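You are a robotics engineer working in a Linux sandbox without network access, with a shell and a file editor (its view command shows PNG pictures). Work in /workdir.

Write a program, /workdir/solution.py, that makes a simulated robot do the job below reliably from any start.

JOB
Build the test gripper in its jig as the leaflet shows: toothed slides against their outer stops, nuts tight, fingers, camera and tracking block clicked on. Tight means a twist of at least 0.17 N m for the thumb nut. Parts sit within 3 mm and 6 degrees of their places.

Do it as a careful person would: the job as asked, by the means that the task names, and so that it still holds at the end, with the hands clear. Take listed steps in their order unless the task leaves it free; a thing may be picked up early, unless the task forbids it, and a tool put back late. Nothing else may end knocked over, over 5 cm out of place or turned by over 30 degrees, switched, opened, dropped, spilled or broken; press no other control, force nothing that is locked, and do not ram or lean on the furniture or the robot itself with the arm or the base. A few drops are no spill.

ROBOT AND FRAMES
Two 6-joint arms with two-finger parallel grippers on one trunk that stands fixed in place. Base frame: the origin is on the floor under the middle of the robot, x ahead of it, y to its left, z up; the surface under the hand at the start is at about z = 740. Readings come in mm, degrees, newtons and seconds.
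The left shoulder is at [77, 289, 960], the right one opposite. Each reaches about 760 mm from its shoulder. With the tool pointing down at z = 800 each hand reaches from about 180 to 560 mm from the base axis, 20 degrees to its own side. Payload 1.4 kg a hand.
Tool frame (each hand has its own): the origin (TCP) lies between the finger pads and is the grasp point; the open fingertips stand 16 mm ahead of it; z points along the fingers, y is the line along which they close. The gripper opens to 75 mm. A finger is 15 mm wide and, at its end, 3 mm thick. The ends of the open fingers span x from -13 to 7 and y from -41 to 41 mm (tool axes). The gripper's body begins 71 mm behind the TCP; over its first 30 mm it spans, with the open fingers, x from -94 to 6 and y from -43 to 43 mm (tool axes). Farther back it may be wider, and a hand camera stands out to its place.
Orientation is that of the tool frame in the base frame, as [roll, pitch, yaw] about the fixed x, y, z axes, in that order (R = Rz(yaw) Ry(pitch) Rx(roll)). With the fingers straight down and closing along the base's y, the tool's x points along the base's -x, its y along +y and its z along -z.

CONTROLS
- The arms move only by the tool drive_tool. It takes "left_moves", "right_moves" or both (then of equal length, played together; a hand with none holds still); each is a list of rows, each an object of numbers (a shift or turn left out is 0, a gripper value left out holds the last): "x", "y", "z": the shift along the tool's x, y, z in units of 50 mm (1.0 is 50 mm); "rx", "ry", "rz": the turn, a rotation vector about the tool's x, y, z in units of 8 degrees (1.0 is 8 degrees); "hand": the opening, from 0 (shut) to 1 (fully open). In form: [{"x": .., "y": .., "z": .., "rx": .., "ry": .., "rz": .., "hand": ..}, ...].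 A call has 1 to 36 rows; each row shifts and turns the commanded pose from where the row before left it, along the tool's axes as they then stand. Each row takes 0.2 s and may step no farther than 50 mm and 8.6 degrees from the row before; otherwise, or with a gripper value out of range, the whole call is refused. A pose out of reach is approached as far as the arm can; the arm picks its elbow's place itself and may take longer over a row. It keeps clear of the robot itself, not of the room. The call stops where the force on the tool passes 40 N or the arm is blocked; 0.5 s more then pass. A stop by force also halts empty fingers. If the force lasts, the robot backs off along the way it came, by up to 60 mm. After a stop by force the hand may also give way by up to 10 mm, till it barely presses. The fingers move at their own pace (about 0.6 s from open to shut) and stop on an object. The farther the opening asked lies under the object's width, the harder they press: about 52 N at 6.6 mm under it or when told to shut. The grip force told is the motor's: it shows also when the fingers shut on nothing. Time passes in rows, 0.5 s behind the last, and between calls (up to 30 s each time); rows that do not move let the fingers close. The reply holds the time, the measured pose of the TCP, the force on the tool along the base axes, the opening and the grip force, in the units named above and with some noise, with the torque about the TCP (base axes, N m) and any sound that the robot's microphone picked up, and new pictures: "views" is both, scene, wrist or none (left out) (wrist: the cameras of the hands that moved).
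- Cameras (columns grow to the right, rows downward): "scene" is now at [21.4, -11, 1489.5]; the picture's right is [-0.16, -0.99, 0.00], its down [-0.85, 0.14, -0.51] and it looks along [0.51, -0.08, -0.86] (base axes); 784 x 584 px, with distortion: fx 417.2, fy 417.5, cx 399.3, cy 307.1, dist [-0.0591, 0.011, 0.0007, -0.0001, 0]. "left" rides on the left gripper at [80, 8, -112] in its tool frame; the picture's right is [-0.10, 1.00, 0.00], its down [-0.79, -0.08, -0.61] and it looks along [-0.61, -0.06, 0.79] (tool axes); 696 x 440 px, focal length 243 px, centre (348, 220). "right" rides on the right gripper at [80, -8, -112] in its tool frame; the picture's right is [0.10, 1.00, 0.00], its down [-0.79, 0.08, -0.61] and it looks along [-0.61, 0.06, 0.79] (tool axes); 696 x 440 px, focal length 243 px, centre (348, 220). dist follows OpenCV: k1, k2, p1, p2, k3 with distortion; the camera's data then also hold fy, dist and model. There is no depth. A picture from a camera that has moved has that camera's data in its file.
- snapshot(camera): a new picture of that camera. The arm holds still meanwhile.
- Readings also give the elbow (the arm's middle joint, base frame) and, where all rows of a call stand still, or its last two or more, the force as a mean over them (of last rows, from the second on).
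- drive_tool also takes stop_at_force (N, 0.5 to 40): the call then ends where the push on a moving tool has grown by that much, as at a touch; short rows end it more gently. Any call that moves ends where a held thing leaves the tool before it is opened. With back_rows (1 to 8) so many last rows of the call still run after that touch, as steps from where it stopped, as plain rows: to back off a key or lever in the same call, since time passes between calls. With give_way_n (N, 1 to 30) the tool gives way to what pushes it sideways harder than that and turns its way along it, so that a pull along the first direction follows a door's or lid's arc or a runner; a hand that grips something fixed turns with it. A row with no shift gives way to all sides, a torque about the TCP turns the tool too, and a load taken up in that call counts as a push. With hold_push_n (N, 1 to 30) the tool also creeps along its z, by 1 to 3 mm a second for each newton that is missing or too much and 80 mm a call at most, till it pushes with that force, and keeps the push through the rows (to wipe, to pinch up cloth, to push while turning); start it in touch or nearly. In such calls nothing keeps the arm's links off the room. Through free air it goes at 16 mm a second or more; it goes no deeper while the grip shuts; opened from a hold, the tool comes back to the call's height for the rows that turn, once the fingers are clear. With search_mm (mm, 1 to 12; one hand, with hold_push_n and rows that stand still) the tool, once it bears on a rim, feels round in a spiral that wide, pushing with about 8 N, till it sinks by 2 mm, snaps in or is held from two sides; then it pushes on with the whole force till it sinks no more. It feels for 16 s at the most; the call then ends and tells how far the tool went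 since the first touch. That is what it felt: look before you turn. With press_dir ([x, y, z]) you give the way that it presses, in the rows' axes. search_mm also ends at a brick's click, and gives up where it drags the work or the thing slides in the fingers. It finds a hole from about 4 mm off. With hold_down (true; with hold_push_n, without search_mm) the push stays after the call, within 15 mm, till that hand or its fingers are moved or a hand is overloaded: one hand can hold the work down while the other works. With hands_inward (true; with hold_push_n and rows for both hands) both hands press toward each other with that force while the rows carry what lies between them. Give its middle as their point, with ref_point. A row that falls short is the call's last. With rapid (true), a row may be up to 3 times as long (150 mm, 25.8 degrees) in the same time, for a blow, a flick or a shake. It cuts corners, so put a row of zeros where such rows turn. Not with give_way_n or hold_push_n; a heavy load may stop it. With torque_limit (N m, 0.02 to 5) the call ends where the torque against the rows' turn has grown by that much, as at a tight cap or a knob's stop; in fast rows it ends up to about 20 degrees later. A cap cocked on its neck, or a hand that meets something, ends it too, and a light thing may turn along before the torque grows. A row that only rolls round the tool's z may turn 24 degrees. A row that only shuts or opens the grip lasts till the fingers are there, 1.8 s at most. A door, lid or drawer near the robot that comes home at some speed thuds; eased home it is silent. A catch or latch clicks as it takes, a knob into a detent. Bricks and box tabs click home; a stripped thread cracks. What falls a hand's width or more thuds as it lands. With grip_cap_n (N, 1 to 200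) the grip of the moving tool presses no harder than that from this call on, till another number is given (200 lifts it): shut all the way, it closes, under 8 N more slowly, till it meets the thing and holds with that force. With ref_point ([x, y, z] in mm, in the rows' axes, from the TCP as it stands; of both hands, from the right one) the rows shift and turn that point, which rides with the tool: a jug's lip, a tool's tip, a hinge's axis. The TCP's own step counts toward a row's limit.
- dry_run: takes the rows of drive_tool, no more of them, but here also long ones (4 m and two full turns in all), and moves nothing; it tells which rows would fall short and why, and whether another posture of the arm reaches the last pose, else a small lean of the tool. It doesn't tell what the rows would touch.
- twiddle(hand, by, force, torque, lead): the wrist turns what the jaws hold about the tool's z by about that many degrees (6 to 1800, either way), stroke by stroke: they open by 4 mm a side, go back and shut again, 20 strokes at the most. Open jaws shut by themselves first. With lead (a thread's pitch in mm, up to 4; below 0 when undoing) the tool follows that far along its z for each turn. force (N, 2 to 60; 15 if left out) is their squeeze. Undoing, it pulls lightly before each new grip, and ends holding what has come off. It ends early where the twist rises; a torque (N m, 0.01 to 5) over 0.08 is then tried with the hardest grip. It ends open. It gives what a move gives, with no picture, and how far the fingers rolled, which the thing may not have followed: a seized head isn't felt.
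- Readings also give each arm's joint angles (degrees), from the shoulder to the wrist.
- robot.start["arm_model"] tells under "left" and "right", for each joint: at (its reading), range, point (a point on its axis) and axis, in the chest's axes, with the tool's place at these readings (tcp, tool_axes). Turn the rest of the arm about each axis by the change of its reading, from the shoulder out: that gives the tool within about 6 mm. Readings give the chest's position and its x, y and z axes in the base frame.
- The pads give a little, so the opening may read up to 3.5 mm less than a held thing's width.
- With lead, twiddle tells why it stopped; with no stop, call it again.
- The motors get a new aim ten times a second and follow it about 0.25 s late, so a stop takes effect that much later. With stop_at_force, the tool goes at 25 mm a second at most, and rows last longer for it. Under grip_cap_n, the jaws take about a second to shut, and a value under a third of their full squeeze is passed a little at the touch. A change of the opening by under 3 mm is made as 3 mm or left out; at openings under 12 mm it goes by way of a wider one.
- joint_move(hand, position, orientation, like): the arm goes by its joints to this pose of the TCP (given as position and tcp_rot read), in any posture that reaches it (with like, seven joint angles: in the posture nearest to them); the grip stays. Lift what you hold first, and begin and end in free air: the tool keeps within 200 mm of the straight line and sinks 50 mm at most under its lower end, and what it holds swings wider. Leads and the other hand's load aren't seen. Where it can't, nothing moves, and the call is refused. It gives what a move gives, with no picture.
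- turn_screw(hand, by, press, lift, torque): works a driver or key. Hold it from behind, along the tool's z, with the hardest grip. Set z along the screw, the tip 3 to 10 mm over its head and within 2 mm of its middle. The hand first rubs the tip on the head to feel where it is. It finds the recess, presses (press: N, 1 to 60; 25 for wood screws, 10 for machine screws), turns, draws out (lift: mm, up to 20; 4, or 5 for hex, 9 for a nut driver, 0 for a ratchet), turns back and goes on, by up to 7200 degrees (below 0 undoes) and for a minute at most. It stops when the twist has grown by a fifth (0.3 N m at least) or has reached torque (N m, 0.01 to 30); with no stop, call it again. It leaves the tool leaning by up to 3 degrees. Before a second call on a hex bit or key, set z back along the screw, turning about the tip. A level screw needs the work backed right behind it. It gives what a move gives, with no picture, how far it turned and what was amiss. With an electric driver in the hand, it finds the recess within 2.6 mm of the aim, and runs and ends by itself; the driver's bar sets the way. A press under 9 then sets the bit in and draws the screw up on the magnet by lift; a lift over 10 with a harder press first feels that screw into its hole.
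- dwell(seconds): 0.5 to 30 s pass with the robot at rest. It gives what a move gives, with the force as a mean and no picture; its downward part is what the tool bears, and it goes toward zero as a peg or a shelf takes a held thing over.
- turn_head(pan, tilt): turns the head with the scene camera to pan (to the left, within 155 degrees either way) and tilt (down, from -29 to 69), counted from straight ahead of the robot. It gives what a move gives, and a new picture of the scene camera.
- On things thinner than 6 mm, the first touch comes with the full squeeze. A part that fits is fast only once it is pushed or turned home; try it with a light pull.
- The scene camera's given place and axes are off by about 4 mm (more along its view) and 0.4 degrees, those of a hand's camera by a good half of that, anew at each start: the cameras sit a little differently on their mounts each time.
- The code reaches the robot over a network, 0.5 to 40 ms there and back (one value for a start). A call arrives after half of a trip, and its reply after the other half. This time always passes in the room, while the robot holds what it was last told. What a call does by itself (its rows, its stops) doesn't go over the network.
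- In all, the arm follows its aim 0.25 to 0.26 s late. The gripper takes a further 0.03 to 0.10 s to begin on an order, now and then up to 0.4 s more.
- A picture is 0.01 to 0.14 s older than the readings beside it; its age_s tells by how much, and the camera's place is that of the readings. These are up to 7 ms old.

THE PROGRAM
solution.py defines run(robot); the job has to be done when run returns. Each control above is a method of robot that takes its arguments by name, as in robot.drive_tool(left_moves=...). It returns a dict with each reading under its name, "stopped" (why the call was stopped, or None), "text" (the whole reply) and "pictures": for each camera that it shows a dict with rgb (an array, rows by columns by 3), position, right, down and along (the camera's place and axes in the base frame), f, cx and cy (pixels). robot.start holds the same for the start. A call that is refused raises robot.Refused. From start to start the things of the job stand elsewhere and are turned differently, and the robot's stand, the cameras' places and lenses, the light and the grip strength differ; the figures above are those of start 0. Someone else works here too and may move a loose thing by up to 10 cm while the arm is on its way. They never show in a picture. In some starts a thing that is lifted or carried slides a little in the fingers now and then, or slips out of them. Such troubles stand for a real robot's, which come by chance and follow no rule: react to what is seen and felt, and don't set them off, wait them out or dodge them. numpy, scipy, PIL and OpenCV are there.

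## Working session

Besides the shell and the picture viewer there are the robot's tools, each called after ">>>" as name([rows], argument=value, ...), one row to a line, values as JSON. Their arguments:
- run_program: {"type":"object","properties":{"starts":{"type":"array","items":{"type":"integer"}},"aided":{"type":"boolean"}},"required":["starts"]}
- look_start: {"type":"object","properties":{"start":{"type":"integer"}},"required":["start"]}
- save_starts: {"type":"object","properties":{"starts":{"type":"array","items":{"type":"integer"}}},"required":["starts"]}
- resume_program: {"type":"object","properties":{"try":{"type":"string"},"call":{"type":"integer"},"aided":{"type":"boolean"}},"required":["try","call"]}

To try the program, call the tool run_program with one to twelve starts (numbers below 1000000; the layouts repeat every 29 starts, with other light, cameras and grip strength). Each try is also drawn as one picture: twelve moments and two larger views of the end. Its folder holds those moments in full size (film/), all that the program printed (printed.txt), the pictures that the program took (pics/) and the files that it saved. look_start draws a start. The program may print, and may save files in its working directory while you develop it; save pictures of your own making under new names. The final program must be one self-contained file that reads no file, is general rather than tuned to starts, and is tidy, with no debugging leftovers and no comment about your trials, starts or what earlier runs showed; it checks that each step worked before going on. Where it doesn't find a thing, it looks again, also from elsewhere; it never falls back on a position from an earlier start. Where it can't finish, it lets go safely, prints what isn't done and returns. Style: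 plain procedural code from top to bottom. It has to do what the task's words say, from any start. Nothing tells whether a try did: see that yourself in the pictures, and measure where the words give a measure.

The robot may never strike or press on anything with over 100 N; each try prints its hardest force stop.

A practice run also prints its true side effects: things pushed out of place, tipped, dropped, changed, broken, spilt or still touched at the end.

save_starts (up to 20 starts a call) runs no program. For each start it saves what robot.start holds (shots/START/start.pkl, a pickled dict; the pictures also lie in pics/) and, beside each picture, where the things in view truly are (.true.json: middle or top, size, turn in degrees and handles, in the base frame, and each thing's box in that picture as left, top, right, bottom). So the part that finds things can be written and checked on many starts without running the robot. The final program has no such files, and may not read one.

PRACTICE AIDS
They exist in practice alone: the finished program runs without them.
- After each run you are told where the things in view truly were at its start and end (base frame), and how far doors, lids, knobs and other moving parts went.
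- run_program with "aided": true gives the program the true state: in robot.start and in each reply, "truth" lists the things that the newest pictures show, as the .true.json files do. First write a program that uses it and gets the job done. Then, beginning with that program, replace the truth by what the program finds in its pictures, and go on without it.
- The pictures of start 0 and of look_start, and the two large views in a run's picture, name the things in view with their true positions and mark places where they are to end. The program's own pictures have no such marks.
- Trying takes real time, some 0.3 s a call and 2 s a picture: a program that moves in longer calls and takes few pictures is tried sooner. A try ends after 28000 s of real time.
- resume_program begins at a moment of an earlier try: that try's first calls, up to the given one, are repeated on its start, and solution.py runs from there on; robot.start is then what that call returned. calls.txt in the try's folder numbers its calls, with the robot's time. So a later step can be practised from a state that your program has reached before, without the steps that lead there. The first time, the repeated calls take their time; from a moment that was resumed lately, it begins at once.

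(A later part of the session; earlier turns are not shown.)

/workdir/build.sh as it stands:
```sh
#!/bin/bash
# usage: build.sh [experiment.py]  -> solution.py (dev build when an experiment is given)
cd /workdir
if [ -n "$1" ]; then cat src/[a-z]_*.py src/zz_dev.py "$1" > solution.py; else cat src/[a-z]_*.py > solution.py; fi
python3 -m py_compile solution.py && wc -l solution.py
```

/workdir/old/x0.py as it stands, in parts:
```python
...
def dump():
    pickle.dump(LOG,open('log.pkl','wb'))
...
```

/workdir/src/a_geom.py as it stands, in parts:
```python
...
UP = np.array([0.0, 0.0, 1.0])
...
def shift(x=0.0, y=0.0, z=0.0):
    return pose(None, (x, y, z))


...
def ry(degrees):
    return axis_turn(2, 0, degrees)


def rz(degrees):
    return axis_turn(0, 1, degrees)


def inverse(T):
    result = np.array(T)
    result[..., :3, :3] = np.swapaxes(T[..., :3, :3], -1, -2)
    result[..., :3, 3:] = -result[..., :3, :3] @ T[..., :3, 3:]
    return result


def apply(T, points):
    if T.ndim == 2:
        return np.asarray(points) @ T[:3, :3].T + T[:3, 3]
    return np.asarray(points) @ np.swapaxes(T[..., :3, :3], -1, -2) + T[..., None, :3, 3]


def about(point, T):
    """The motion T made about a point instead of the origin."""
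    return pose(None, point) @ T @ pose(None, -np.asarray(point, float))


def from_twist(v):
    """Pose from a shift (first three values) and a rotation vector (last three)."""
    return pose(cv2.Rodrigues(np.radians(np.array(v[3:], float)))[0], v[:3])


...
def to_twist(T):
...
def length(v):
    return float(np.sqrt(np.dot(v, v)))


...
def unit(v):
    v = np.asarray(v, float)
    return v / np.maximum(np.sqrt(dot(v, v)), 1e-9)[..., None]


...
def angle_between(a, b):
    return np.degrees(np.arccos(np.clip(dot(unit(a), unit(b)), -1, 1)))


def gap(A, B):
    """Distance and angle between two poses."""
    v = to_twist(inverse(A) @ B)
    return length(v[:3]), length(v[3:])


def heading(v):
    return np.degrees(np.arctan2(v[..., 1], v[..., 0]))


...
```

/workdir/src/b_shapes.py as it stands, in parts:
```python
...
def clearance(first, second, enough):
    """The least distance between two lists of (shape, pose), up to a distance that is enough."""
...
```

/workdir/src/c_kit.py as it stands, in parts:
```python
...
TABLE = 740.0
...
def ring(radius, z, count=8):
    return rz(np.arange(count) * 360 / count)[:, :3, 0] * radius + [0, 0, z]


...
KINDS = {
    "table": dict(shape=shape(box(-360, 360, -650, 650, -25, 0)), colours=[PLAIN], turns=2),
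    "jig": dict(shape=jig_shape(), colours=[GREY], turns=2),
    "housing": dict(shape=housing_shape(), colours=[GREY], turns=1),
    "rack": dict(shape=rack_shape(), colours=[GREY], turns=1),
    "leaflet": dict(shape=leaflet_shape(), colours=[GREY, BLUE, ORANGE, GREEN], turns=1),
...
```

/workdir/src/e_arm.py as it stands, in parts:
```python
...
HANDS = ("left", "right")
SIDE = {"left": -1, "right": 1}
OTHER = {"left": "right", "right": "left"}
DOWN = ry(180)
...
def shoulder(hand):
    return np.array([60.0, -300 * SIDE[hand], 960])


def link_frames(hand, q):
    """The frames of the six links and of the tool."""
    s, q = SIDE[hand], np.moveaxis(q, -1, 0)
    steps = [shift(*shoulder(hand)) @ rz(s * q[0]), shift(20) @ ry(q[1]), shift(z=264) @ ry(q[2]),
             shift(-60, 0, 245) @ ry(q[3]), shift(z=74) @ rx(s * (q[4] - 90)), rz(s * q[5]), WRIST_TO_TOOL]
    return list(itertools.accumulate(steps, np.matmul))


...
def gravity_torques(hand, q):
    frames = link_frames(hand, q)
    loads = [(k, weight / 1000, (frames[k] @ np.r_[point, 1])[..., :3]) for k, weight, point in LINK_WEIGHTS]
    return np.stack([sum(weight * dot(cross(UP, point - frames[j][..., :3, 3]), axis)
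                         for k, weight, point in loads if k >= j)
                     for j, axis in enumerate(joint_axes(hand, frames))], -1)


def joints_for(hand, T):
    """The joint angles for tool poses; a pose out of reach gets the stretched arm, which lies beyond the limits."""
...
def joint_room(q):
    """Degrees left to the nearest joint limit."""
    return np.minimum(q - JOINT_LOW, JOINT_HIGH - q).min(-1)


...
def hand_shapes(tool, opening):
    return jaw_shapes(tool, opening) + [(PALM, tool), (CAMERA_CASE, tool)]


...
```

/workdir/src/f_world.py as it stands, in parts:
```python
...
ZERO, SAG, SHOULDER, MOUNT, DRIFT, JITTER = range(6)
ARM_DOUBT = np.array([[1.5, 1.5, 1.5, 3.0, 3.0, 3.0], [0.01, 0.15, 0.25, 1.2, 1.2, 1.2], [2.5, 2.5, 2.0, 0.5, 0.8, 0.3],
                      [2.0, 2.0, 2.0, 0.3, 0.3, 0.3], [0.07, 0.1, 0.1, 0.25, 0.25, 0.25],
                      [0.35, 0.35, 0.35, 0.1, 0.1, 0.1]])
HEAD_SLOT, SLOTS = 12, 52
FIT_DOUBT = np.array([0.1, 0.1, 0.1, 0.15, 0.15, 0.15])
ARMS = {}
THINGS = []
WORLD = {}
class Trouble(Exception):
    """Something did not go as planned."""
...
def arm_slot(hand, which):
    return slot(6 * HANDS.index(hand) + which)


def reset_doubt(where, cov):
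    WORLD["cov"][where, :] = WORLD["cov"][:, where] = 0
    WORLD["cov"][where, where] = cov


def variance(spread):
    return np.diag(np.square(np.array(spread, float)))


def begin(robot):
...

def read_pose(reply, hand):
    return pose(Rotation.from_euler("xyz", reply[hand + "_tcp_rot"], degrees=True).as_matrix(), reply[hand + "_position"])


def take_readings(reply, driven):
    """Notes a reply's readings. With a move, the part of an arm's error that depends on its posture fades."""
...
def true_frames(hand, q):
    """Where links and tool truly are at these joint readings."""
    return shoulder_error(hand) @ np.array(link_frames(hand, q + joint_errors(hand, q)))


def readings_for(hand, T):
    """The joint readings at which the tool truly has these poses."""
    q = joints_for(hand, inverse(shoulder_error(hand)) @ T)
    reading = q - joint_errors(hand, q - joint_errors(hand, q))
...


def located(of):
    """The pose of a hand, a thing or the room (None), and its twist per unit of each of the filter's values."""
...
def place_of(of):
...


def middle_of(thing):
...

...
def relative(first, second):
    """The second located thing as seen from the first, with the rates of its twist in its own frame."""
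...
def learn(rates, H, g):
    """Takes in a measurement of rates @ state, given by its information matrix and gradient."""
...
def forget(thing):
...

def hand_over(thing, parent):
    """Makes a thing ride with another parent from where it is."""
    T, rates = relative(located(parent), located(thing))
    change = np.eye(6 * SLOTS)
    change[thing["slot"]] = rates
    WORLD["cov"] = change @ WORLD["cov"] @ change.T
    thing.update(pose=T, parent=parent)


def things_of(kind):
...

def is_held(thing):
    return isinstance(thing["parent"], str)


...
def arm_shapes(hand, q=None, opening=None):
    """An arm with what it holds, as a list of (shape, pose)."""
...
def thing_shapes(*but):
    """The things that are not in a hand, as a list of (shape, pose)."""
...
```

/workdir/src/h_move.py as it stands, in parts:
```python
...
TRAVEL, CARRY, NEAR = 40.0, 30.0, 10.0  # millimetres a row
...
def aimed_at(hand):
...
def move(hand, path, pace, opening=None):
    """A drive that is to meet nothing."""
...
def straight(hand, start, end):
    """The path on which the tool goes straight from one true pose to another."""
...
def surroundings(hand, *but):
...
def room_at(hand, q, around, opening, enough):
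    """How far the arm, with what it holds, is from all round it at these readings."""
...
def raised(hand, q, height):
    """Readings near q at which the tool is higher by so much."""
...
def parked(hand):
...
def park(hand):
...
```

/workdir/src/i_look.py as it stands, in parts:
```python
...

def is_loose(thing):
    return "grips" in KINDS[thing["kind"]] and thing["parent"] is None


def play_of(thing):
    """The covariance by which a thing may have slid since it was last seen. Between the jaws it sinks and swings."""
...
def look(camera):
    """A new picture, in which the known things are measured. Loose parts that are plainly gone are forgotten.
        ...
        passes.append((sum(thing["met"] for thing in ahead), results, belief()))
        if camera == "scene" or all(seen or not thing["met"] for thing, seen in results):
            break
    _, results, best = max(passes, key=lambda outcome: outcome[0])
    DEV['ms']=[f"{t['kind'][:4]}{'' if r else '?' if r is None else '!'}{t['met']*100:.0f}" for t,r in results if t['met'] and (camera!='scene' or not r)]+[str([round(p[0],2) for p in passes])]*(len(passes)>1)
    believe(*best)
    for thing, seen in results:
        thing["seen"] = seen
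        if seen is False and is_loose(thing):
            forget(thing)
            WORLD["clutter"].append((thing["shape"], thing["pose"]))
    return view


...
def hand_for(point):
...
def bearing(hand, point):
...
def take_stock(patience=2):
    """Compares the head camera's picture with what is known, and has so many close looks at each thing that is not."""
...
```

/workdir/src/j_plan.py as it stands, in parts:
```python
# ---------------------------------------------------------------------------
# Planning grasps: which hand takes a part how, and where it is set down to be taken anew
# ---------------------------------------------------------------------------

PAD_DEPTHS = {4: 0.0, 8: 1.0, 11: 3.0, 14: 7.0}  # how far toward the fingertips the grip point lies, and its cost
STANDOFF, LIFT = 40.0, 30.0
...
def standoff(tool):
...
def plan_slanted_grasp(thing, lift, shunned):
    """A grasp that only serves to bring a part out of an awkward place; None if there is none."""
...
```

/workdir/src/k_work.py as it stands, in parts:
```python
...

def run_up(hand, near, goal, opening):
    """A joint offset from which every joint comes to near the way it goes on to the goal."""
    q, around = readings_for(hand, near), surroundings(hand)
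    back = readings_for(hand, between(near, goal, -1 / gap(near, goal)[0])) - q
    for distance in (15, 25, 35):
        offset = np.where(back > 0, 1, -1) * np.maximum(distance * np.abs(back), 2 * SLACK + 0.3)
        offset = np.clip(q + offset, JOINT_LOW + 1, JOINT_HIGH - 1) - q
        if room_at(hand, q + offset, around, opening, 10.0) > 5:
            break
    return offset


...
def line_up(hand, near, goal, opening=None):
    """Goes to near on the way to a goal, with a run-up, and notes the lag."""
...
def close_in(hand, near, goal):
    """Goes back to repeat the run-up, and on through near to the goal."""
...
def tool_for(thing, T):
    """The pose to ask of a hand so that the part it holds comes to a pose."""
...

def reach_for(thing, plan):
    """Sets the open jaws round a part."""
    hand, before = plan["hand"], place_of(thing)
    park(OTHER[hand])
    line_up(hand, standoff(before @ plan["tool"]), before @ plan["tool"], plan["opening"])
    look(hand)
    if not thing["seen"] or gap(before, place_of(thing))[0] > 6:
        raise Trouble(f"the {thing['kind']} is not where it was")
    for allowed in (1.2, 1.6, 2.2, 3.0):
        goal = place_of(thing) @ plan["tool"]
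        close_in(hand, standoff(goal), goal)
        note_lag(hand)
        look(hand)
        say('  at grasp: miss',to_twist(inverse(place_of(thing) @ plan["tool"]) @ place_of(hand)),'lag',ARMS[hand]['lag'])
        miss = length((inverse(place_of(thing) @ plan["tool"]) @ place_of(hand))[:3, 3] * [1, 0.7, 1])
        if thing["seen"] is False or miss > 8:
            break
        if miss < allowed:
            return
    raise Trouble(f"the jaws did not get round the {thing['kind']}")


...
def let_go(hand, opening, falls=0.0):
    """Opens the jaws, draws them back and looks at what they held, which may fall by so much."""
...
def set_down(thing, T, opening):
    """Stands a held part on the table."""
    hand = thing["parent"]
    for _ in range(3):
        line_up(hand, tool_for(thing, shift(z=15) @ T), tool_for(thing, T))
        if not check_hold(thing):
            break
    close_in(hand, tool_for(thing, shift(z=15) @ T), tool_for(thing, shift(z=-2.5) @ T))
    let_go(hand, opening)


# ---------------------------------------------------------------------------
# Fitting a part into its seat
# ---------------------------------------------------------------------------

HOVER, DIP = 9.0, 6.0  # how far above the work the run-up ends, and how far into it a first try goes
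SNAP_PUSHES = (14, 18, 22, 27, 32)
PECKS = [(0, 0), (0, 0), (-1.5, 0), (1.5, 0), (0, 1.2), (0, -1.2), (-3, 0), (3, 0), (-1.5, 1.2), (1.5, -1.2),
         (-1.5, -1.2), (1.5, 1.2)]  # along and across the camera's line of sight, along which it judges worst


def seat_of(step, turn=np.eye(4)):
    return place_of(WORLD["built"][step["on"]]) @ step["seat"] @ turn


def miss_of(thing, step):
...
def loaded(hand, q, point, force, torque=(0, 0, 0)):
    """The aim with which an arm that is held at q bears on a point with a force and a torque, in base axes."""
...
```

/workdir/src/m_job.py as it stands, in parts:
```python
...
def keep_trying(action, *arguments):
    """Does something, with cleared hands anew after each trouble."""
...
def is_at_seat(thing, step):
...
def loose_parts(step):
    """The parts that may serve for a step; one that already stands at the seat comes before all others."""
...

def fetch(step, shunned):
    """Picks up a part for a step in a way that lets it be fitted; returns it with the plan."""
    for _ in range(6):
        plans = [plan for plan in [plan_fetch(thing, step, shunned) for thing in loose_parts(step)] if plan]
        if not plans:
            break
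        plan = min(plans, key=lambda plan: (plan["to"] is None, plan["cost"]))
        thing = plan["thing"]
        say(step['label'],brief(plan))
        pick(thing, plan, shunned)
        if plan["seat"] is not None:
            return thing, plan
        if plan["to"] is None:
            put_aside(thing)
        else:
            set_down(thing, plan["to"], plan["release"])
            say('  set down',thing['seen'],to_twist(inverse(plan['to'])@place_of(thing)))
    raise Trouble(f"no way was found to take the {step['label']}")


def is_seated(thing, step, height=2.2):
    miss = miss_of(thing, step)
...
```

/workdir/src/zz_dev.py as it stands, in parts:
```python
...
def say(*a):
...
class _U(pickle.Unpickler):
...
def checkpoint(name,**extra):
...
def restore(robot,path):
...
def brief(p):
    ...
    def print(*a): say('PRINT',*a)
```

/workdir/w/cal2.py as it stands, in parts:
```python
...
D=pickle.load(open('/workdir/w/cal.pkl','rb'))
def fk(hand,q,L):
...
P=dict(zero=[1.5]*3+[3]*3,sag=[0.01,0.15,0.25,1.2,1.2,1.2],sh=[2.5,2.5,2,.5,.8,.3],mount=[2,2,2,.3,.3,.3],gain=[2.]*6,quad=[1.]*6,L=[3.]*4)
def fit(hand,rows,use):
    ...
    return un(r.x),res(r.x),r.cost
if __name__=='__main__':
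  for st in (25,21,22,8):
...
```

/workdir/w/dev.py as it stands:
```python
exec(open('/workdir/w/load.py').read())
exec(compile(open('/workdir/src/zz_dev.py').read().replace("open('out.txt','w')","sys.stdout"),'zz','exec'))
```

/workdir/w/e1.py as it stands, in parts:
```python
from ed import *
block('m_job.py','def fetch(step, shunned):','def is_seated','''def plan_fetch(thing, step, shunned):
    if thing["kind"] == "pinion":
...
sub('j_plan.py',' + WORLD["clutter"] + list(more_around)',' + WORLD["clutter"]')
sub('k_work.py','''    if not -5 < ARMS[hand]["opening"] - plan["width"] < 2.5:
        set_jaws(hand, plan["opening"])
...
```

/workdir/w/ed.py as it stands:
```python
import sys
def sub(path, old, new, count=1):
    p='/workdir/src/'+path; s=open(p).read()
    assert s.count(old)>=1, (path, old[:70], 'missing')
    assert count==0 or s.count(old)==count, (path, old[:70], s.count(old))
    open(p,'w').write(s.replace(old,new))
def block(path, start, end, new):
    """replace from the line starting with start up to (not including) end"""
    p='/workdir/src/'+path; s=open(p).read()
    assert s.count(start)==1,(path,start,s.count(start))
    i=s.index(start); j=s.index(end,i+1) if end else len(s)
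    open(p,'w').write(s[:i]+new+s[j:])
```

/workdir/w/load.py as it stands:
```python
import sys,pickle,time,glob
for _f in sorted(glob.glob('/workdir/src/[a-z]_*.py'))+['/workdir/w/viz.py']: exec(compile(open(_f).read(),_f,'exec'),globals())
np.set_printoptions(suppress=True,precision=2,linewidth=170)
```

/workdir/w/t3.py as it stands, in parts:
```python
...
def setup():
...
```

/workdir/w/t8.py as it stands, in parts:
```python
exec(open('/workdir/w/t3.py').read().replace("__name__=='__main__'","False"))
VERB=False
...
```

```bash
cd /workdir; cat > w/cal3.py <<'EOF'
exec(open('/workdir/w/cal2.py').read().replace("__name__=='__main__'","False"))
P['sh']=[15,15,15,.5,.8,.3]; P['mount']=[10,10,10,.3,.3,.3]
R={}
for st in D:
    for hand in HANDS:
        p,e,c=fit(hand,D[st][hand],['zero','sag','sh','mount']); R[st,hand]=p
        q=np.array([r[0] for r in D[st][hand]]); tau=gravity_torques(hand,q)
        T=about(shoulder(hand),from_twist(p['sh']))@fk(hand,q+p['zero']+p['sag']*tau,p['L']); d=(T-link_frames(hand,q)[6])[:,:3,3]
        print(st,hand[0],len(e),round(c),e.std(0).round(2),'z',p['zero'].round(1),'sag',p['sag'][1:5].round(2),'sh',p['sh'][:5].round(1),'m',p['mount'][:3].round(1),'tcp',d.mean(0).round(),d.std(0).round())
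pickle.dump(R,open('/workdir/w/cal3.pkl','wb'))
EOF
python3 w/cal3.py | sed 's/  */ /g'
```

```text
8 l 24 53 [0.92 0.87 0.81 0.2 0.22 0.16] z [ 0.5 0.6 -0.2 4.4 2. -3.7] sag [ 0.05 -0.06 0.44 0.97] sh [15.5 -3.2 -3.3 0.1 -0.9] m [0.8 0.3 0.8] tcp [ 5. 8. -13.] [3. 4. 5.]
8 r 46 88 [0.83 0.78 0.73 0.14 0.27 0.2 ] z [-0. -0.3 0. 4. -0.4 -0.9] sag [0.06 0.05 0.28 0.78] sh [17.6 -2.2 -2.9 0. -0.8] m [ 0.7 -0.2 2.4] tcp [ 2. -8. -6.] [2. 5. 4.]
9 l 13 16 [0.46 0.59 0.59 0.1 0.25 0.15] z [ 0.1 1.1 -0.3 0.2 0.1 -0.5] sag [0.01 0.03 0.31 0.86] sh [ 1.2 2.8 3. 0. -0.8] m [-1.3 -0.1 -0. ] tcp [ 0. 4. -2.] [1. 1. 1.]
9 r 63 75 [0.77 0.52 0.52 0.14 0.18 0.14] z [ 0.2 -0.2 0. -0.5 0.3 -1.3] sag [0.05 0.05 0.29 0.7 ] sh [ 2.4 0.2 1.7 -0. -0.4] m [-0.8 -1.5 0. ] tcp [ 2. -1. 1.] [1. 1. 1.]
10 l 43 45 [0.53 0.53 0.48 0.12 0.21 0.16] z [-0.1 0.4 -0.2 0.6 -0.3 2.8] sag [0.05 0.04 0.38 0.94] sh [ 3.3 1.9 1.1 0.2 -0.8] m [-0.4 -0.8 1.9] tcp [ 1. 4. -2.] [2. 2. 1.]
10 r 27 41 [0.93 0.62 0.57 0.07 0.2 0.17] z [ 0.1 0.2 0.2 -1.9 -0.2 2.3] sag [0.03 0.06 0.33 0.91] sh [-4.9 -3.4 2.3 -0.1 -0.8] m [ 2.2 0.8 -0.9] tcp [-3. -1. 2.] [2. 1. 2.]
11 l 29 39 [0.87 0.47 0.52 0.16 0.25 0.14] z [-0.8 0. -0.2 3.8 -1.8 -0.4] sag [0.03 0.06 0.37 0.99] sh [16.2 1.6 -2.1 0.1 -0.5] m [ 2. 0. -1.3] tcp [ 4. 10. -6.] [3. 5. 5.]
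11 r 42 76 [1.03 0.62 0.62 0.13 0.28 0.17] z [ 0.7 0.4 -0.2 4.2 1.3 -0.2] sag [0.04 0. 0.42 0.81] sh [16.7 -2.4 0. 0.5 -0.4] m [-2.6 -1.2 -4.7] tcp [ 2. -8. -4.] [2. 5. 4.]
20 l 34 39 [0.42 0.45 0.36 0.12 0.27 0.25] z [-0.1 -0.8 0.6 -2.5 -0.2 -0.6] sag [0.08 0.02 0.4 0.98] sh [-8.4 -1.3 0.8 -0.2 -0.7] m [-2.3 0.3 -2.6] tcp [-3. -3. 3.] [1. 1. 2.]
20 r 45 67 [0.88 0.41 0.56 0.11 0.29 0.14] z [-0.2 -0.3 0.2 -2.2 -0.8 -0.8] sag [0.04 0. 0.14 0.73] sh [-8.1 -0.2 3.7 0.1 -0.1] m [0.3 2.3 1.2] tcp [-3. 4. 4.] [1. 2. 2.]
21 l 23 69 [1.54 0.86 0.72 0.25 0.5 0.12] z [-0.3 0.9 -0.3 4.5 -1.4 -1.5] sag [0.05 0.02 0.28 1.25] sh [16.7 1.8 -4.4 -0.4 -1.5] m [-0.2 3.3 3.6] tcp [ 4. 12. -11.] [3. 4. 4.]
21 r 47 64 [0.84 0.49 0.61 0.11 0.25 0.12] z [-0.1 -0.3 0.1 -2.4 -0.7 -0.1] sag [0.05 0.02 0.29 0.78] sh [-8. -3.5 1.8 0.1 -0.5] m [1.5 1.3 1.8] tcp [-2. 1. 3.] [2. 2. 2.]
22 l 31 45 [0.75 0.78 0.66 0.13 0.13 0.15] z [-0.2 0.7 -0. 0. -0.3 1.3] sag [0.04 0.01 0.57 0.94] sh [-0.7 1. 1.3 -0. -1.1] m [ 0.8 -1.3 2.5] tcp [-1. 3. -1.] [1. 1. 1.]
22 r 53 59 [0.7 0.59 0.61 0.1 0.16 0.1 ] z [ 0.7 -0. 0.8 -0.4 2.6 0.6] sag [0.04 0.01 0.17 0.94] sh [ 1.6 4.4 2. -0.1 -0.7] m [3.4 2.6 2.9] tcp [ 0. 1. -1.] [1. 2. 3.]
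23 l 24 48 [0.82 0.53 0.76 0.15 0.33 0.21] z [-0.2 1. 0.1 2.9 0.6 0.1] sag [0.04 0.06 0.29 1.12] sh [12.6 -2.1 -1. -0. -1.5] m [1.4 0.4 2.5] tcp [ 5. 10. -9.] [2. 2. 4.]
23 r 51 53 [0.61 0.45 0.47 0.09 0.23 0.15] z [ 0.6 -0.2 0.7 -1.4 1.6 -0.7] sag [0.05 0.05 0.29 1.12] sh [-1.2 1.3 3.4 0.2 -0.6] m [ 1. 2. -6.] tcp [-1. 2. 1.] [1. 1. 2.]
24 l 39 49 [0.74 0.5 0.62 0.12 0.18 0.14] z [-0.6 0.6 -0.9 2.4 -1.1 -1.4] sag [0.02 0.08 0.41 0.97] sh [ 6.7 -1.4 0.8 -0. -0.3] m [-0.8 -1. -1.8] tcp [ 1. 6. -4.] [2. 3. 3.]
24 r 44 46 [0.58 0.57 0.64 0.14 0.13 0.09] z [-0.3 0. 0.1 0.6 -0.5 -4.4] sag [0.06 0.01 0.34 0.89] sh [ 2.4 3.7 0.5 -0.1 -0.8] m [-1.3 -2.1 2. ] tcp [ 1. -2. -2.] [2. 2. 2.]
25 l 19 78 [1.22 0.78 1.41 0.27 0.42 0.37] z [-1. 1. -0.8 7.3 -2.1 -0.1] sag [0.05 0.01 0.27 0.85] sh [22.8 2.7 -4.2 -0.7 -1. ] m [ 0.9 -2.7 3.2] tcp [ 7. 17. -18.] [ 7. 6. 10.]
25 r 50 114 [1.29 0.63 0.59 0.17 0.35 0.28] z [-0.3 -0.2 0. -3.5 -1.8 1.5] sag [0.06 0.04 0.4 1.04] sh [-12.1 -4.8 5.2 0.3 -0.5] m [-2.5 -1.8 -1.2] tcp [-4. 2. 8.] [2. 2. 4.]
26 l 64 117 [0.92 0.65 0.67 0.21 0.3 0.18] z [-0. 0.7 -0.8 4.3 0.3 0.2] sag [0.03 0.05 0.32 1.17] sh [14.5 0.5 -2.5 0.1 -0.7] m [ 0.4 -1.4 -3.3] tcp [ 2. 8. -6.] [3. 3. 4.]
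26 r 21 26 [0.77 0.42 0.51 0.14 0.19 0.12] z [ 1. 0.1 0. 1.6 3.6 -2.1] sag [ 0.05 -0. 0.55 0.84] sh [ 7.2 2.8 1.9 0.2 -0.5] m [-0.1 -0.1 9.4] tcp [ 2. -3. -3.] [2. 3. 4.]
```

```bash
cd /workdir; cat > w/cal4.py <<'EOF'
exec(open('/workdir/w/cal2.py').read().replace("__name__=='__main__'","False"))
R=pickle.load(open('/workdir/w/cal3.pkl','rb'))
def model(x,hand,p):
    q=joints_for(hand,shift(x[0],x[1]*-SIDE[hand],x[2])@rz(x[7]*-SIDE[hand])@ry(-x[3])@DOWN)
    T0=link_frames(hand,q)[6]
    T=about(shoulder(hand),from_twist(np.r_[0,0,0,p['sh'][3:]]))@link_frames(hand,q+p['zero']+p['sag']*gravity_torques(hand,q))[6]
    return -(T-T0)[:3,3]+[x[4],x[5]*-SIDE[hand],x[6]]
def res(x): return np.array([p['sh'][:3]-model(x,h,p) for (st,h),p in R.items()])
r=least_squares(lambda x:np.r_[res(x).ravel(),x[7]/30],[350,300,850,0,0,0,0,0],x_scale=[50,50,50,10,1,1,1,10])
print(r.x,res(r.x).std(0))
for k in ('zero','sag','sh','mount'):
    A=np.array([p[k] for p in R.values()]); print(k,A.mean(0).round(3),A.std(0).round(3))
Z=np.array([np.r_[p['zero'],1] for p in R.values()]); S=np.array([p['sh'][:3]*[1,-SIDE[h],1] for (st,h),p in R.items()])
for cols in ([3,6],[3,4,6],[0,3,4,5,6],[0,1,2,3,4,5,6]):
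    A=np.linalg.lstsq(Z[:,cols],S,rcond=None)[0]; print(cols,A.T.round(2).tolist(),(S-Z[:,cols]@A).std(0))
EOF
python3 w/cal4.py
```

```text
[420.97 315.27 833.99   0.89  -0.15   0.44   1.77  -0.12] [1.33 1.04 0.65]
zero [-0.01  0.25 -0.05  1.19  0.04 -0.45] [0.47 0.5  0.42 2.86 1.42 1.64]
sag [0.   0.05 0.03 0.34 0.94 0.  ] [0.   0.01 0.03 0.1  0.14 0.05]
sh [ 5.19  0.01  0.42  0.   -0.72  0.01] [9.92 2.57 2.6  0.23 0.33 0.02]
mount [ 0.14 -0.04  0.56  0.01 -0.   -0.  ] [1.53 1.56 3.21 0.16 0.11 0.08]
[3, 6] [[3.41, 1.15], [-0.05, 0.43], [-0.81, 1.38]] [1.74 2.54 1.2 ]
[3, 4, 6] [[3.42, 0.51, 1.11], [-0.07, -1.13, 0.51], [-0.8, 0.23, 1.36]] [1.59 1.97 1.15]
[0, 3, 4, 5, 6] [[2.59, 3.51, -0.26, 0.09, 1.1], [8.08, 0.28, -3.42, 0.7, 0.57], [0.34, -0.77, 0.17, 0.15, 1.39]] [1.52 0.93 1.13]
[0, 1, 2, 3, 4, 5, 6] [[2.34, -0.72, 2.92, 3.88, -0.49, 0.19, 1.03], [8.05, -0.33, -1.61, 0.16, -3.24, 0.7, 0.71], [0.45, 0.21, -1.85, -0.97, 0.33, 0.1, 1.47]] [1.19 0.84 0.99]
```

```bash
cd /workdir; grep -a SLANT runs/050*/out.txt | cut -c1-200; cat src/a_geom.py | grep -A1 '^def ' | grep -v '^--' | cut -c1-150; grep -A1 '^def ' src/b_shapes.py | grep -v '^--' | cut -c1-150; cat x/res.py x/survey.py
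```

```text
runs/050_start11/out.txt:[95 t192 r184] driver card plan right SLANT cost 13.3 w 30 48 None grip [-2.  0. 35.] tcp [-14.64  -0.    41.2 ] lean 13 q [17. 53. 78. 32. 90.  7.]
runs/050_start26/out.txt:[857 t1592 r1109] right fingertip plan left SLANT cost 15.9 w 22 40 None grip [ 0.  0. 10.] tcp [-8.1   1.76 21.38] lean 31 q [17. 67. 53. 25. 91.  4.]
def pose(R=None, p=(0, 0, 0)):
    T = np.eye(4)
def shift(x=0.0, y=0.0, z=0.0):
    return pose(None, (x, y, z))
def axis_turn(i, j, degrees):
    a = np.radians(degrees)
def rx(degrees):
    return axis_turn(1, 2, degrees)
def ry(degrees):
    return axis_turn(2, 0, degrees)
def rz(degrees):
    return axis_turn(0, 1, degrees)
def inverse(T):
    result = np.array(T)
def apply(T, points):
    if T.ndim == 2:
def about(point, T):
    """The motion T made about a point instead of the origin."""
def from_twist(v):
    """Pose from a shift (first three values) and a rotation vector (last three)."""
def from_twists(rows):
    T = np.tile(np.eye(4), (len(rows), 1, 1))
def to_twist(T):
    R = T[:3, :3]
def adjoint(T):
    """Carries a small twist from the frame T into the frame in which T is given."""
def turn_onto(a, b):
    """The shortest turn that takes the direction a to b."""
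def between(A, B, fraction):
    return A @ from_twist(fraction * to_twist(inverse(A) @ B))
def length(v):
    return float(np.sqrt(np.dot(v, v)))
def dot(a, b):
    return np.einsum("...i,...i->...", a, b)
def unit(v):
    v = np.asarray(v, float)
def cross(a, b):
    return a[..., [1, 2, 0]] * b[..., [2, 0, 1]] - a[..., [2, 0, 1]] * b[..., [1, 2, 0]]
def angle_between(a, b):
    return np.degrees(np.arccos(np.clip(dot(unit(a), unit(b)), -1, 1)))
def gap(A, B):
    """Distance and angle between two poses."""
def heading(v):
    return np.degrees(np.arctan2(v[..., 1], v[..., 0]))
def wrap(degrees, period=360.0):
    return (degrees + period / 2) % period - period / 2
def thinned(count, most):
    """At most so many evenly spread indices."""
def edge_rows(points, tangent, first, second, radius, kind):
    rows = np.zeros((len(points), 14))
def spread(a, b, keep_off=0.5):
    """Evenly spaced points between a and b."""
def contour(corners, radius):
    """Samples and outward normals of a counter-clockwise polygon with rounded corners, and the corners' arcs."""
def lifted(points, z):
    return np.c_[points, np.full(len(points), float(z))]
def prism(corners, z0, z1, radius=0.0, bevel=0.0):
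    """A convex polygon drawn up from z0 to z1, with rounded corners and bevelled rims."""
def rectangle(x0, x1, y0, y1):
    return [(x0, y0), (x1, y0), (x1, y1), (x0, y1)]
def box(x0, x1, y0, y1, z0, z1, radius=0.0, bevel=0.0):
    return prism(rectangle(x0, x1, y0, y1), z0, z1, radius, bevel)
def square(x, y, side, z0, z1, radius=0.0, bevel=0.0):
    return box(x - side / 2, x + side / 2, y - side / 2, y + side / 2, z0, z1, radius, bevel)
def rod(x, y, diameter, z0, z1, bevel=0.0):
    return square(x, y, diameter, z0, z1, diameter / 2 - 1e-3, bevel)
def convex(points):
    """The convex solid round some points."""
def post(x, y, side, z0, z1, chamfer):
    """A square post with a chamfered end."""
def mark(corners, z, radius=0.0):
    """The outline of a hole or of a print on a face that looks up."""
def square_mark(x, y, side, z, radius=0.0):
    return mark(rectangle(x - side / 2, x + side / 2, y - side / 2, y + side / 2), z, radius)
def round_mark(x, y, diameter, z):
    return square_mark(x, y, diameter, z, diameter / 2 - 1e-3)
def band(corners, z, radius):
    """A level line round an upright wall."""
def moved(T, pieces):
    result = []
def twice(pieces):
    """The pieces and their copy half a turn round."""
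def shape(pieces, filling=None):
    """Joins pieces, less the edges at which a face runs on into another piece. A hollow thing names its filling."""
def distance_to(body, points):
    """How far at least points lie outside a shape, in its frame; negative inside."""
def least_distances(body, T, groups):
    """For each group of points, how far at least it lies outside a shape at a pose; exact only near it."""
def clearance(first, second, enough):
    """The least distance between two lists of (shape, pose), up to a distance that is enough."""
def run(robot):
    restore(robot,CK); resync()
    try:
        for step in STEPS[FIRST:]:
            checkpoint(f"s{STEPS.index(step)}")
            keep_trying(do_step, step, [])
            if step["label"] == "near thumb nut": keep_trying(retighten)
        checkpoint("s15")
        for hand in HANDS: keep_trying(draw_out, hand)
        clear_hands()
    except Exception: say(traceback.format_exc())
    say('END')
def run(robot):
    begin(robot)
    try:
        for hand in HANDS:
            move(hand, [raised(hand, ARMS[hand]["q"], 40), parked(hand)], TRAVEL)
        keep_trying(survey)
        checkpoint("s0")
    except Exception: say(traceback.format_exc())
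    say('END')
```

```bash
cd /workdir/w; cat > e4.py <<'EOF'
from ed import *
block('f_world.py','ARM_DOUBT = np.array(','HEAD_SLOT, SLOTS','''ARM_DOUBT = np.array([[0.8, 0.8, 0.8, 3.2, 2.0, 2.2], [0.01, 0.03, 0.05, 0.2, 0.3, 0.5], [20.0, 20, 20, 0.3, 0.4, 0.3],
                      [2.0, 2.0, 2.0, 0.3, 0.3, 0.3], [0.07, 0.1, 0.1, 0.25, 0.25, 0.25],
                      [0.35, 0.35, 0.35, 0.1, 0.1, 0.1]])
USUAL_SAG = np.array([0, 0.045, 0.03, 0.34, 0.94, 0])  # degrees per N m
USUAL_DROOP = np.array([0, 0, 0, 0, -0.7, 0])  # of a shoulder
''')
block('f_world.py','    for hand in HANDS:\n        ARMS[hand] = dict(errors','def read_pose','''    for hand in HANDS:
        home = shift(420, -315 * SIDE[hand], 835) @ DOWN
        ARMS[hand] = dict(errors=np.zeros((6, 6)), aim=read_pose(robot.start, hand), q=joints_for(hand, home))
        ARMS[hand]["errors"][[SAG, SHOULDER]] = USUAL_SAG, USUAL_DROOP
        for which, doubt in enumerate(ARM_DOUBT):
            reset_doubt(arm_slot(hand, which), variance(doubt))
    for hand in HANDS:
        trust_position(hand)
    take_readings(robot.start, HANDS)


def trust_position(hand):
    """Takes in that the tool's position reads nearly right in the middle of an arm's working space."""
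    T, rates = relative((link_frames(hand, ARMS[hand]["q"])[6], 0), located(hand))
    H = np.linalg.inv(variance([2, 2, 2, 90, 90, 90]))
    learn(rates, H, -H @ to_twist(T))


''')
sub('f_world.py','''def hand_over(thing, parent):''','''def lose(thing):
    """Gives up a loose part as known, so that it is sought anew; until then the arms keep off its place."""
    if any(other is thing for other in THINGS) and is_loose(thing):
        forget(thing)
        WORLD["clutter"].append((thing["shape"], thing["pose"]))


def hand_over(thing, parent):''')
sub('i_look.py','''def is_loose(thing):
    return "grips" in KINDS[thing["kind"]] and thing["parent"] is None


''','')
sub('f_world.py','''def is_held(thing):''','''def is_loose(thing):
    return "grips" in KINDS[thing["kind"]] and thing["parent"] is None


def is_held(thing):''')
sub('i_look.py','''        if seen is False and is_loose(thing):
            forget(thing)
            WORLD["clutter"].append((thing["shape"], thing["pose"]))
''','''        if seen is False:
            lose(thing)
''')
sub('k_work.py','''def reach_for(thing, plan):
    """Sets the open jaws round a part."""
    hand, before = plan["hand"], place_of(thing)
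    park(OTHER[hand])
    line_up(hand, standoff(before @ plan["tool"]), before @ plan["tool"], plan["opening"])
    look(hand)
    if not thing["seen"] or gap(before, place_of(thing))[0] > 6:
        raise Trouble(f"the {thing['kind']} is not where it was")
''','''def face(thing, hand, tool, opening):
    """Lines a hand up for a pose on a part, and makes sure that the part is still there."""
    before = place_of(thing)
    park(OTHER[hand])
    line_up(hand, standoff(before @ tool), before @ tool, opening)
    look(hand)
    if not thing["seen"]:
        lose(thing)
    if not thing["seen"] or gap(before, place_of(thing))[0] > 6:
        raise Trouble(f"the {thing['kind']} is not where it was")


def reach_for(thing, plan):
    """Sets the open jaws round a part."""
    hand = plan["hand"]
    face(thing, hand, plan["tool"], plan["opening"])
''')
sub('k_work.py','''    close_in(hand, tool_for(thing, shift(z=15) @ T), tool_for(thing, shift(z=-2.5) @ T))
    let_go(hand, opening)
''','''    close_in(hand, tool_for(thing, shift(z=15) @ T), tool_for(thing, shift(z=-2.5) @ T))
    let_go(hand, opening)
    if not thing["seen"]:
        lose(thing)


def rake(thing, hand, tool, way):
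    """Draws a part over the table with the tips of the shut jaws on its top."""
    face(thing, hand, tool, 0)
    WORLD["handled"].add(thing["kind"])
    start = place_of(thing) @ tool
    close_in(hand, standoff(start), start)
    path = np.vstack([aimed_at(hand), straight(hand, start, shift(*way) @ start) - ARMS[hand]["lag"]])
    pull = RAKE_PUSH * (0.4 * unit(way) - UP)
    aims = [loaded(hand, q, true_frames(hand, q)[6][:3, 3], pull if i else -RAKE_PUSH * UP) for i, q in enumerate(path)]
    lose(thing)
    move(hand, aims[:1] + aims + [path[-1], raised(hand, path[-1], 30)], NEAR / 2)
''')
sub('k_work.py','''def run_up(hand''','''RAKE_PUSH = 5.0


def run_up(hand''')
sub('k_work.py','''-----------


RAKE_PUSH''','''-----------

RAKE_PUSH''')
open('/workdir/src/j_plan.py','a').write('''
def plan_rake(thing):
    """The hand, its pose on a part's top and the way along which it can draw the part nearer; None if it can't."""
    T, body = place_of(thing), thing["shape"]
    hull, hand = apply(T, body["hull"]), hand_for(middle_of(thing))
    top = hull[hull[:, 2] > hull[:, 2].max() - 2].mean(0)
    others = thing_shapes(thing, *things_of("table")) + WORLD["clutter"]
    ways = ring(45, 0, 24)
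    rooms = np.array([[clearance([(body, shift(*share * way) @ T)], others, 60) for share in (0.4, 1)] for way in ways])
    costs = np.linalg.norm(top + ways - shoulder(hand), axis=1) - 0.5 * rooms[:, 1] + 1000 * (rooms.min(1) < 5)
    turns = np.array([rz(bearing(hand, top) + azimuth) @ ry(180 - lean) @ rz(roll) for lean in range(20, 71, 5)
                      for azimuth in (0, 15, -15, 30, -30) for roll in (0, 30, -30, 60, -60, 90, -90)])
    around = surroundings(hand, thing)
    for way in ways[np.argsort(costs)[:min(6, np.sum(costs < 1000))]]:
        for tool in shift(*top - 4 * unit(way) + 3 * UP) @ turns @ shift(z=-15):
            q = readings_for(hand, np.array([tool, standoff(tool), shift(*way) @ tool, shift(*way + 30 * UP) @ tool]))
            if (joint_room(q).min() > 12 and all(room_at(hand, one, around, 0, 6.0) > 5 for one in q)
                    and clearance(hand_shapes(shift(z=4) @ tool, 0), [(body, T)], 1.0) > 0.5):
                return hand, inverse(T) @ tool, way
    return None

''')
sub('m_job.py','''        if not plans:
            break
''','''        if not plans:
            draw_nearer(step)
            continue
''')
sub('m_job.py','''def fetch(step, shunned):''','''def draw_nearer(step):
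    """Rakes a part that can't be gripped to where there is more room and reach, and finds it again."""
    for thing in loose_parts(step):
        plan = not is_at_seat(thing, step) and plan_rake(thing)
        if plan:
            say('RAKE',thing['kind'],middle_of(thing),plan[0],plan[2],readings_for(plan[0],place_of(thing)@plan[1]))
            rake(thing, *plan)
            return take_stock(3)
    raise Trouble(f"no way was found to take the {step['label']}")


def fetch(step, shunned):''')
sub('m_job.py','''    raise Trouble(f"no way was found to take the {step['label']}")


def is_seated''','''    raise Trouble(f"the {step['label']} could not be brought into a fit hold")


def is_seated''')
EOF
python3 e4.py; cd ..; tail -30 src/j_plan.py | head -12; cat > w/t9.py <<'EOF'
exec(open('/workdir/w/t3.py').read().replace("__name__=='__main__'","False"))
setup()
print(ARMS['left']['errors'],np.sqrt(np.diag(WORLD['cov']))[:36].reshape(6,6))
for run,kind in (('050_start25/ck_s9','block'),('049_start16/ck_s0','cover'),('047_start6/ck_s0','tip'),('050_start25/ck_s9','finger')):
    restore(None,f'runs/{run}.pkl')
    for t in THINGS:
        if t['kind'] in ('table','leaflet'): t['pose']=shift(*t['pose'][:2,3],TABLE)@rz(heading(t['pose'][:3,0]))
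    for thing in things_of(kind):
        t0=time.time(); p=plan_rake(thing); T=p and place_of(thing)@p[1]
        print(run,kind,middle_of(thing),p and (p[0],p[2],readings_for(p[0],T).round(),angle_between(T[:3,2],-UP)),time.time()-t0)
EOF
python3 w/t9.py
```

```text
    for slant, side, i in zip(*np.unravel_index(np.argsort(costs, None)[:min(2000, np.isfinite(costs).sum())], costs.shape)):
        opening = grasp_fits(kind, i) and stance_opening(HANDS[side], kind, i, poses[slant, i], lift, around)
        if opening:
            return dict(thing=thing, hand=HANDS[side], tool=inverse(place_of(thing)) @ poses[slant, i] @ data["tools"][i],
                        grip=data["grips"][i], width=data["widths"][i], opening=opening, lift=lift, to=None, seat=None,
                        cost=costs[slant, side, i])
    return None



def plan_rake(thing):
    """The hand, its pose on a part's top and the way along which it can draw the part nearer; None if it can't."""
[[-0.    0.01  0.   -0.04  0.   -0.  ]
 [ 0.    0.05  0.03  0.34  0.94  0.  ]
 [ 0.15  0.06 -1.18 -0.   -0.7   0.  ]
 [ 0.    0.    0.    0.    0.    0.  ]
 [-0.    0.    0.   -0.    0.   -0.  ]
 [-0.    0.    0.   -0.    0.   -0.  ]] [[ 0.78  0.78  0.78  2.67  1.93  2.19]
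 [ 0.01  0.03  0.05  0.2   0.3   0.5 ]
 [11.81  7.75  6.65  0.3   0.4   0.3 ]
 [ 2.    2.    2.    0.3   0.3   0.3 ]
 [ 0.07  0.1   0.1   0.25  0.25  0.25]
 [ 0.35  0.35  0.35  0.1   0.1   0.1 ]]
050_start25/ck_s9 block [718.52 -68.92 752.01] None 4.14726996421814
049_start16/ck_s0 cover [732.76  88.95 747.5 ] ('left', array([-45.,   0.,   0.]), array([15., 79., 40., 16., 97., 99.]), 44.999999999999964) 0.20343875885009766
047_start6/ck_s0 tip [411.85  -7.   749.01] ('right', array([-31.82, -31.82,   0.  ]), array([39., 44., 92., 26., 88., -1.]), 19.999999999999993) 0.03123307228088379
047_start6/ck_s0 tip [683.76  -3.56 749.02] ('right', array([-38.97, -22.5 ,   0.  ]), array([  26.,   79.,   37.,   26.,   79., -101.]), 40.000000000000014) 0.17739176750183105
050_start25/ck_s9 finger [ 571.43 -440.43  747.85] ('right', array([-43.47,  11.65,   0.  ]), array([-16.,  64.,  55.,  45.,  93.,  -1.]), 19.999999999999883) 0.028502702713012695
050_start25/ck_s9 finger [ 733.48 -190.94  747.94] ('right', array([-43.47,  11.65,   0.  ]), array([ 4., 81., 36., 20., 89., 86.]), 45.00000000000003) 0.21221399307250977
```

```bash
cd /workdir; cat > w/t9.py <<'EOF'
exec(open('/workdir/w/dev.py').read())
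from collections import Counter
restore(None,'runs/050_start25/ck_s9.pkl')
thing=things_of('block')[0]; hand='right'; top=middle_of(thing)+12*UP; around=thing_shapes(thing)+WORLD['clutter']
names=[t['kind'] for t in THINGS if t is not thing]+['clutter']*9
par=np.array([(a,l,r) for a in range(-45,61,5) for l in range(30,81,5) for r in range(-115,116,10)])
R=np.array([rz(bearing(hand,top)+a)@ry(180-l)@rz(r) for a,l,r in par])
T=shift(*top+3*UP)@R@shift(z=-15); q=readings_for(hand,T); ok=np.flatnonzero(joint_room(q)>6); why=Counter(); good=[]
for i in ok:
    S=arm_shapes(hand,q[i],0)
    cl=clearance(S,around,20)
    if cl>1: good.append((round(cl),par[i].tolist(),round(joint_room(q[i]))))
print(len(ok),len(good),sorted(good)[::-1][:25])
EOF
python3 w/t9.py
```

```text
1880 29 [(6, [15, 55, 95], 14), (6, [10, 45, 115], 6), (5, [35, 60, -35], 12), (5, [30, 60, -25], 14), (5, [20, 55, 115], 11), (5, [15, 60, 105], 24), (4, [35, 60, -45], 17), (4, [20, 60, 105], 15), (4, [15, 55, 105], 17), (4, [5, 45, 115], 12), (4, [5, 45, 105], 9), (3, [40, 60, -45], 8), (3, [30, 60, -15], 8), (3, [0, 45, 105], 15), (3, [0, 45, 95], 9), (3, [-5, 45, 85], 7), (2, [25, 60, -5], 11), (2, [25, 60, -15], 15), (2, [20, 60, -5], 17), (2, [10, 55, 95], 22), (2, [10, 50, 95], 10), (2, [-5, 45, 95], 14), (1, [30, 60, -35], 19), (1, [25, 60, -25], 20), (1, [15, 50, 115], 11)]
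```

```bash
cd /workdir/w; cat > e5.py <<'EOF'
from ed import *
block('j_plan.py','\n\n\ndef plan_rake(thing):',None,'''

def plan_rake(thing):
    """The hand, its pose on a part's top and the way along which it can draw the part nearer; None if it can't."""
    T, body, hand = place_of(thing), thing["shape"], hand_for(middle_of(thing))
    hull = apply(T, body["hull"])
    top = hull[hull[:, 2] > hull[:, 2].max() - 2].mean(0)
    ways, others = ring(45, 0, 24), thing_shapes(thing, *things_of("table")) + WORLD["clutter"]
    rooms = np.array([[clearance([(body, shift(*share * way) @ T)], others, 60) for share in (0.4, 1)] for way in ways])
    costs = np.where(rooms.min(1) > 5, np.linalg.norm(top + ways - shoulder(hand), axis=1) - 0.5 * rooms[:, 1], np.inf)
    turns = np.array([rz(bearing(hand, top) + azimuth) @ ry(180 - lean) @ rz(roll) for lean in range(20, 66, 5)
                      for azimuth in (0, 15, -15, 30, -30) for roll in (0, 30, -30, 60, -60, 85, -85, 105, -105)])
    around = surroundings(hand, thing)
    for margin, way in itertools.product((10, 3), ways[np.argsort(costs)[:min(8, np.isfinite(costs).sum())]]):
        tools = shift(*top - 4 * unit(way) + 3 * UP) @ turns @ shift(z=-15)
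        stops = np.stack([readings_for(hand, shift(*offset) @ tools) for offset in (0 * UP, 20 * UP, way, way + 30 * UP)], 1)
        for i in np.flatnonzero(joint_room(stops).min(1) > 8):
            if (all(room_at(hand, q, around, 0, margin) >= margin for q in stops[i])
                    and clearance(hand_shapes(shift(z=4) @ tools[i], 0), [(body, T)], 1.0) > 0.5):
                return hand, inverse(T) @ tools[i], way
    return None


''')
sub('k_work.py','''def face(thing, hand, tool, opening):
    """Lines a hand up for a pose on a part, and makes sure that the part is still there."""
    before = place_of(thing)
    park(OTHER[hand])
    line_up(hand, standoff(before @ tool), before @ tool, opening)
''','''def face(thing, hand, near, goal, opening):
    """Lines a hand up for a part, and makes sure that the part is still there."""
    before = place_of(thing)
    park(OTHER[hand])
    line_up(hand, near, goal, opening)
''')
sub('k_work.py','''    hand = plan["hand"]
    face(thing, hand, plan["tool"], plan["opening"])
''','''    hand, goal = plan["hand"], place_of(thing) @ plan["tool"]
    face(thing, hand, standoff(goal), goal, plan["opening"])
''')
sub('k_work.py','''    face(thing, hand, tool, 0)
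''','''    face(thing, hand, shift(z=20) @ place_of(thing) @ tool, place_of(thing) @ tool, 0)
''')
sub('k_work.py','    close_in(hand, standoff(start), start)\n','    close_in(hand, shift(z=20) @ start, start)\n')
EOF
python3 e5.py; cd ..; cat > x/rake.py <<'EOF'
def run(robot):
    begin(robot)
    try:
        for hand in HANDS:
            move(hand, [raised(hand, ARMS[hand]["q"], 40), parked(hand)], TRAVEL)
        keep_trying(survey)
        take_stock(4)
        checkpoint("s0")
        far=sorted([t for t in THINGS if is_loose(t) and t['kind']!='card'],key=lambda t:-length(middle_of(t)-shoulder(hand_for(middle_of(t)))))[:2]
        for t in far:
            if not any(t is u for u in THINGS): continue
            p=plan_slanted_grasp(t,LIFT,[]); say('FAR',t['kind'],middle_of(t),p and brief(p))
            plan=plan_rake(t); say('RAKE',plan and (plan[0],plan[2],readings_for(plan[0],place_of(t)@plan[1])))
            if plan:
                try:
                    rake(t,*plan); look(plan[0]); take_stock(3)
                except Trouble as e: say('TROUBLE',e)
                say('NOW',[(middle_of(u),place_of(u)[2,:3]) for u in things_of(t['kind'])])
    except Exception: say(traceback.format_exc())
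    say('END')
EOF
cat > w/t9.py <<'EOF'
exec(open('/workdir/w/dev.py').read())
for run,kind in (('050_start25/ck_s9','block'),('050_start25/ck_s6','block')):
    restore(None,f'runs/{run}.pkl')
    for bare in (0,1):
      if bare: THINGS[:]=[t for t in THINGS if t['parent'] is not WORLD['housing']]
      for thing in things_of(kind):
        t0=time.time(); p=plan_rake(thing); T=p and place_of(thing)@p[1]
        print(run,kind,middle_of(thing),p and (p[0],p[2],readings_for(p[0],T).round(),angle_between(T[:3,2],-UP)),time.time()-t0)
EOF
python3 w/t9.py; ./build.sh x/rake.py
```

```text
050_start25/ck_s9 block [718.52 -68.92 752.01] ('right', array([-22.5 , -38.97,   0.  ]), array([ 14.,  82.,  36.,  21.,  89., 101.]), 45.000000000000114) 3.624303102493286
050_start25/ck_s9 block [718.52 -68.92 752.01] ('right', array([-22.5 , -38.97,   0.  ]), array([ 14.,  82.,  36.,  21.,  89., 101.]), 45.000000000000114) 0.6755049228668213
050_start25/ck_s6 block [719.13 -68.44 751.74] ('right', array([-31.82, -31.82,   0.  ]), array([ 14.,  82.,  37.,   9.,  62., -51.]), 60.00000000000016) 2.7985501289367676
050_start25/ck_s6 block [719.13 -68.44 751.74] ('right', array([-22.5 , -38.97,   0.  ]), array([ 14.,  82.,  36.,  21.,  89., 101.]), 45.000000000000156) 0.7105441093444824
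2733 solution.py
```

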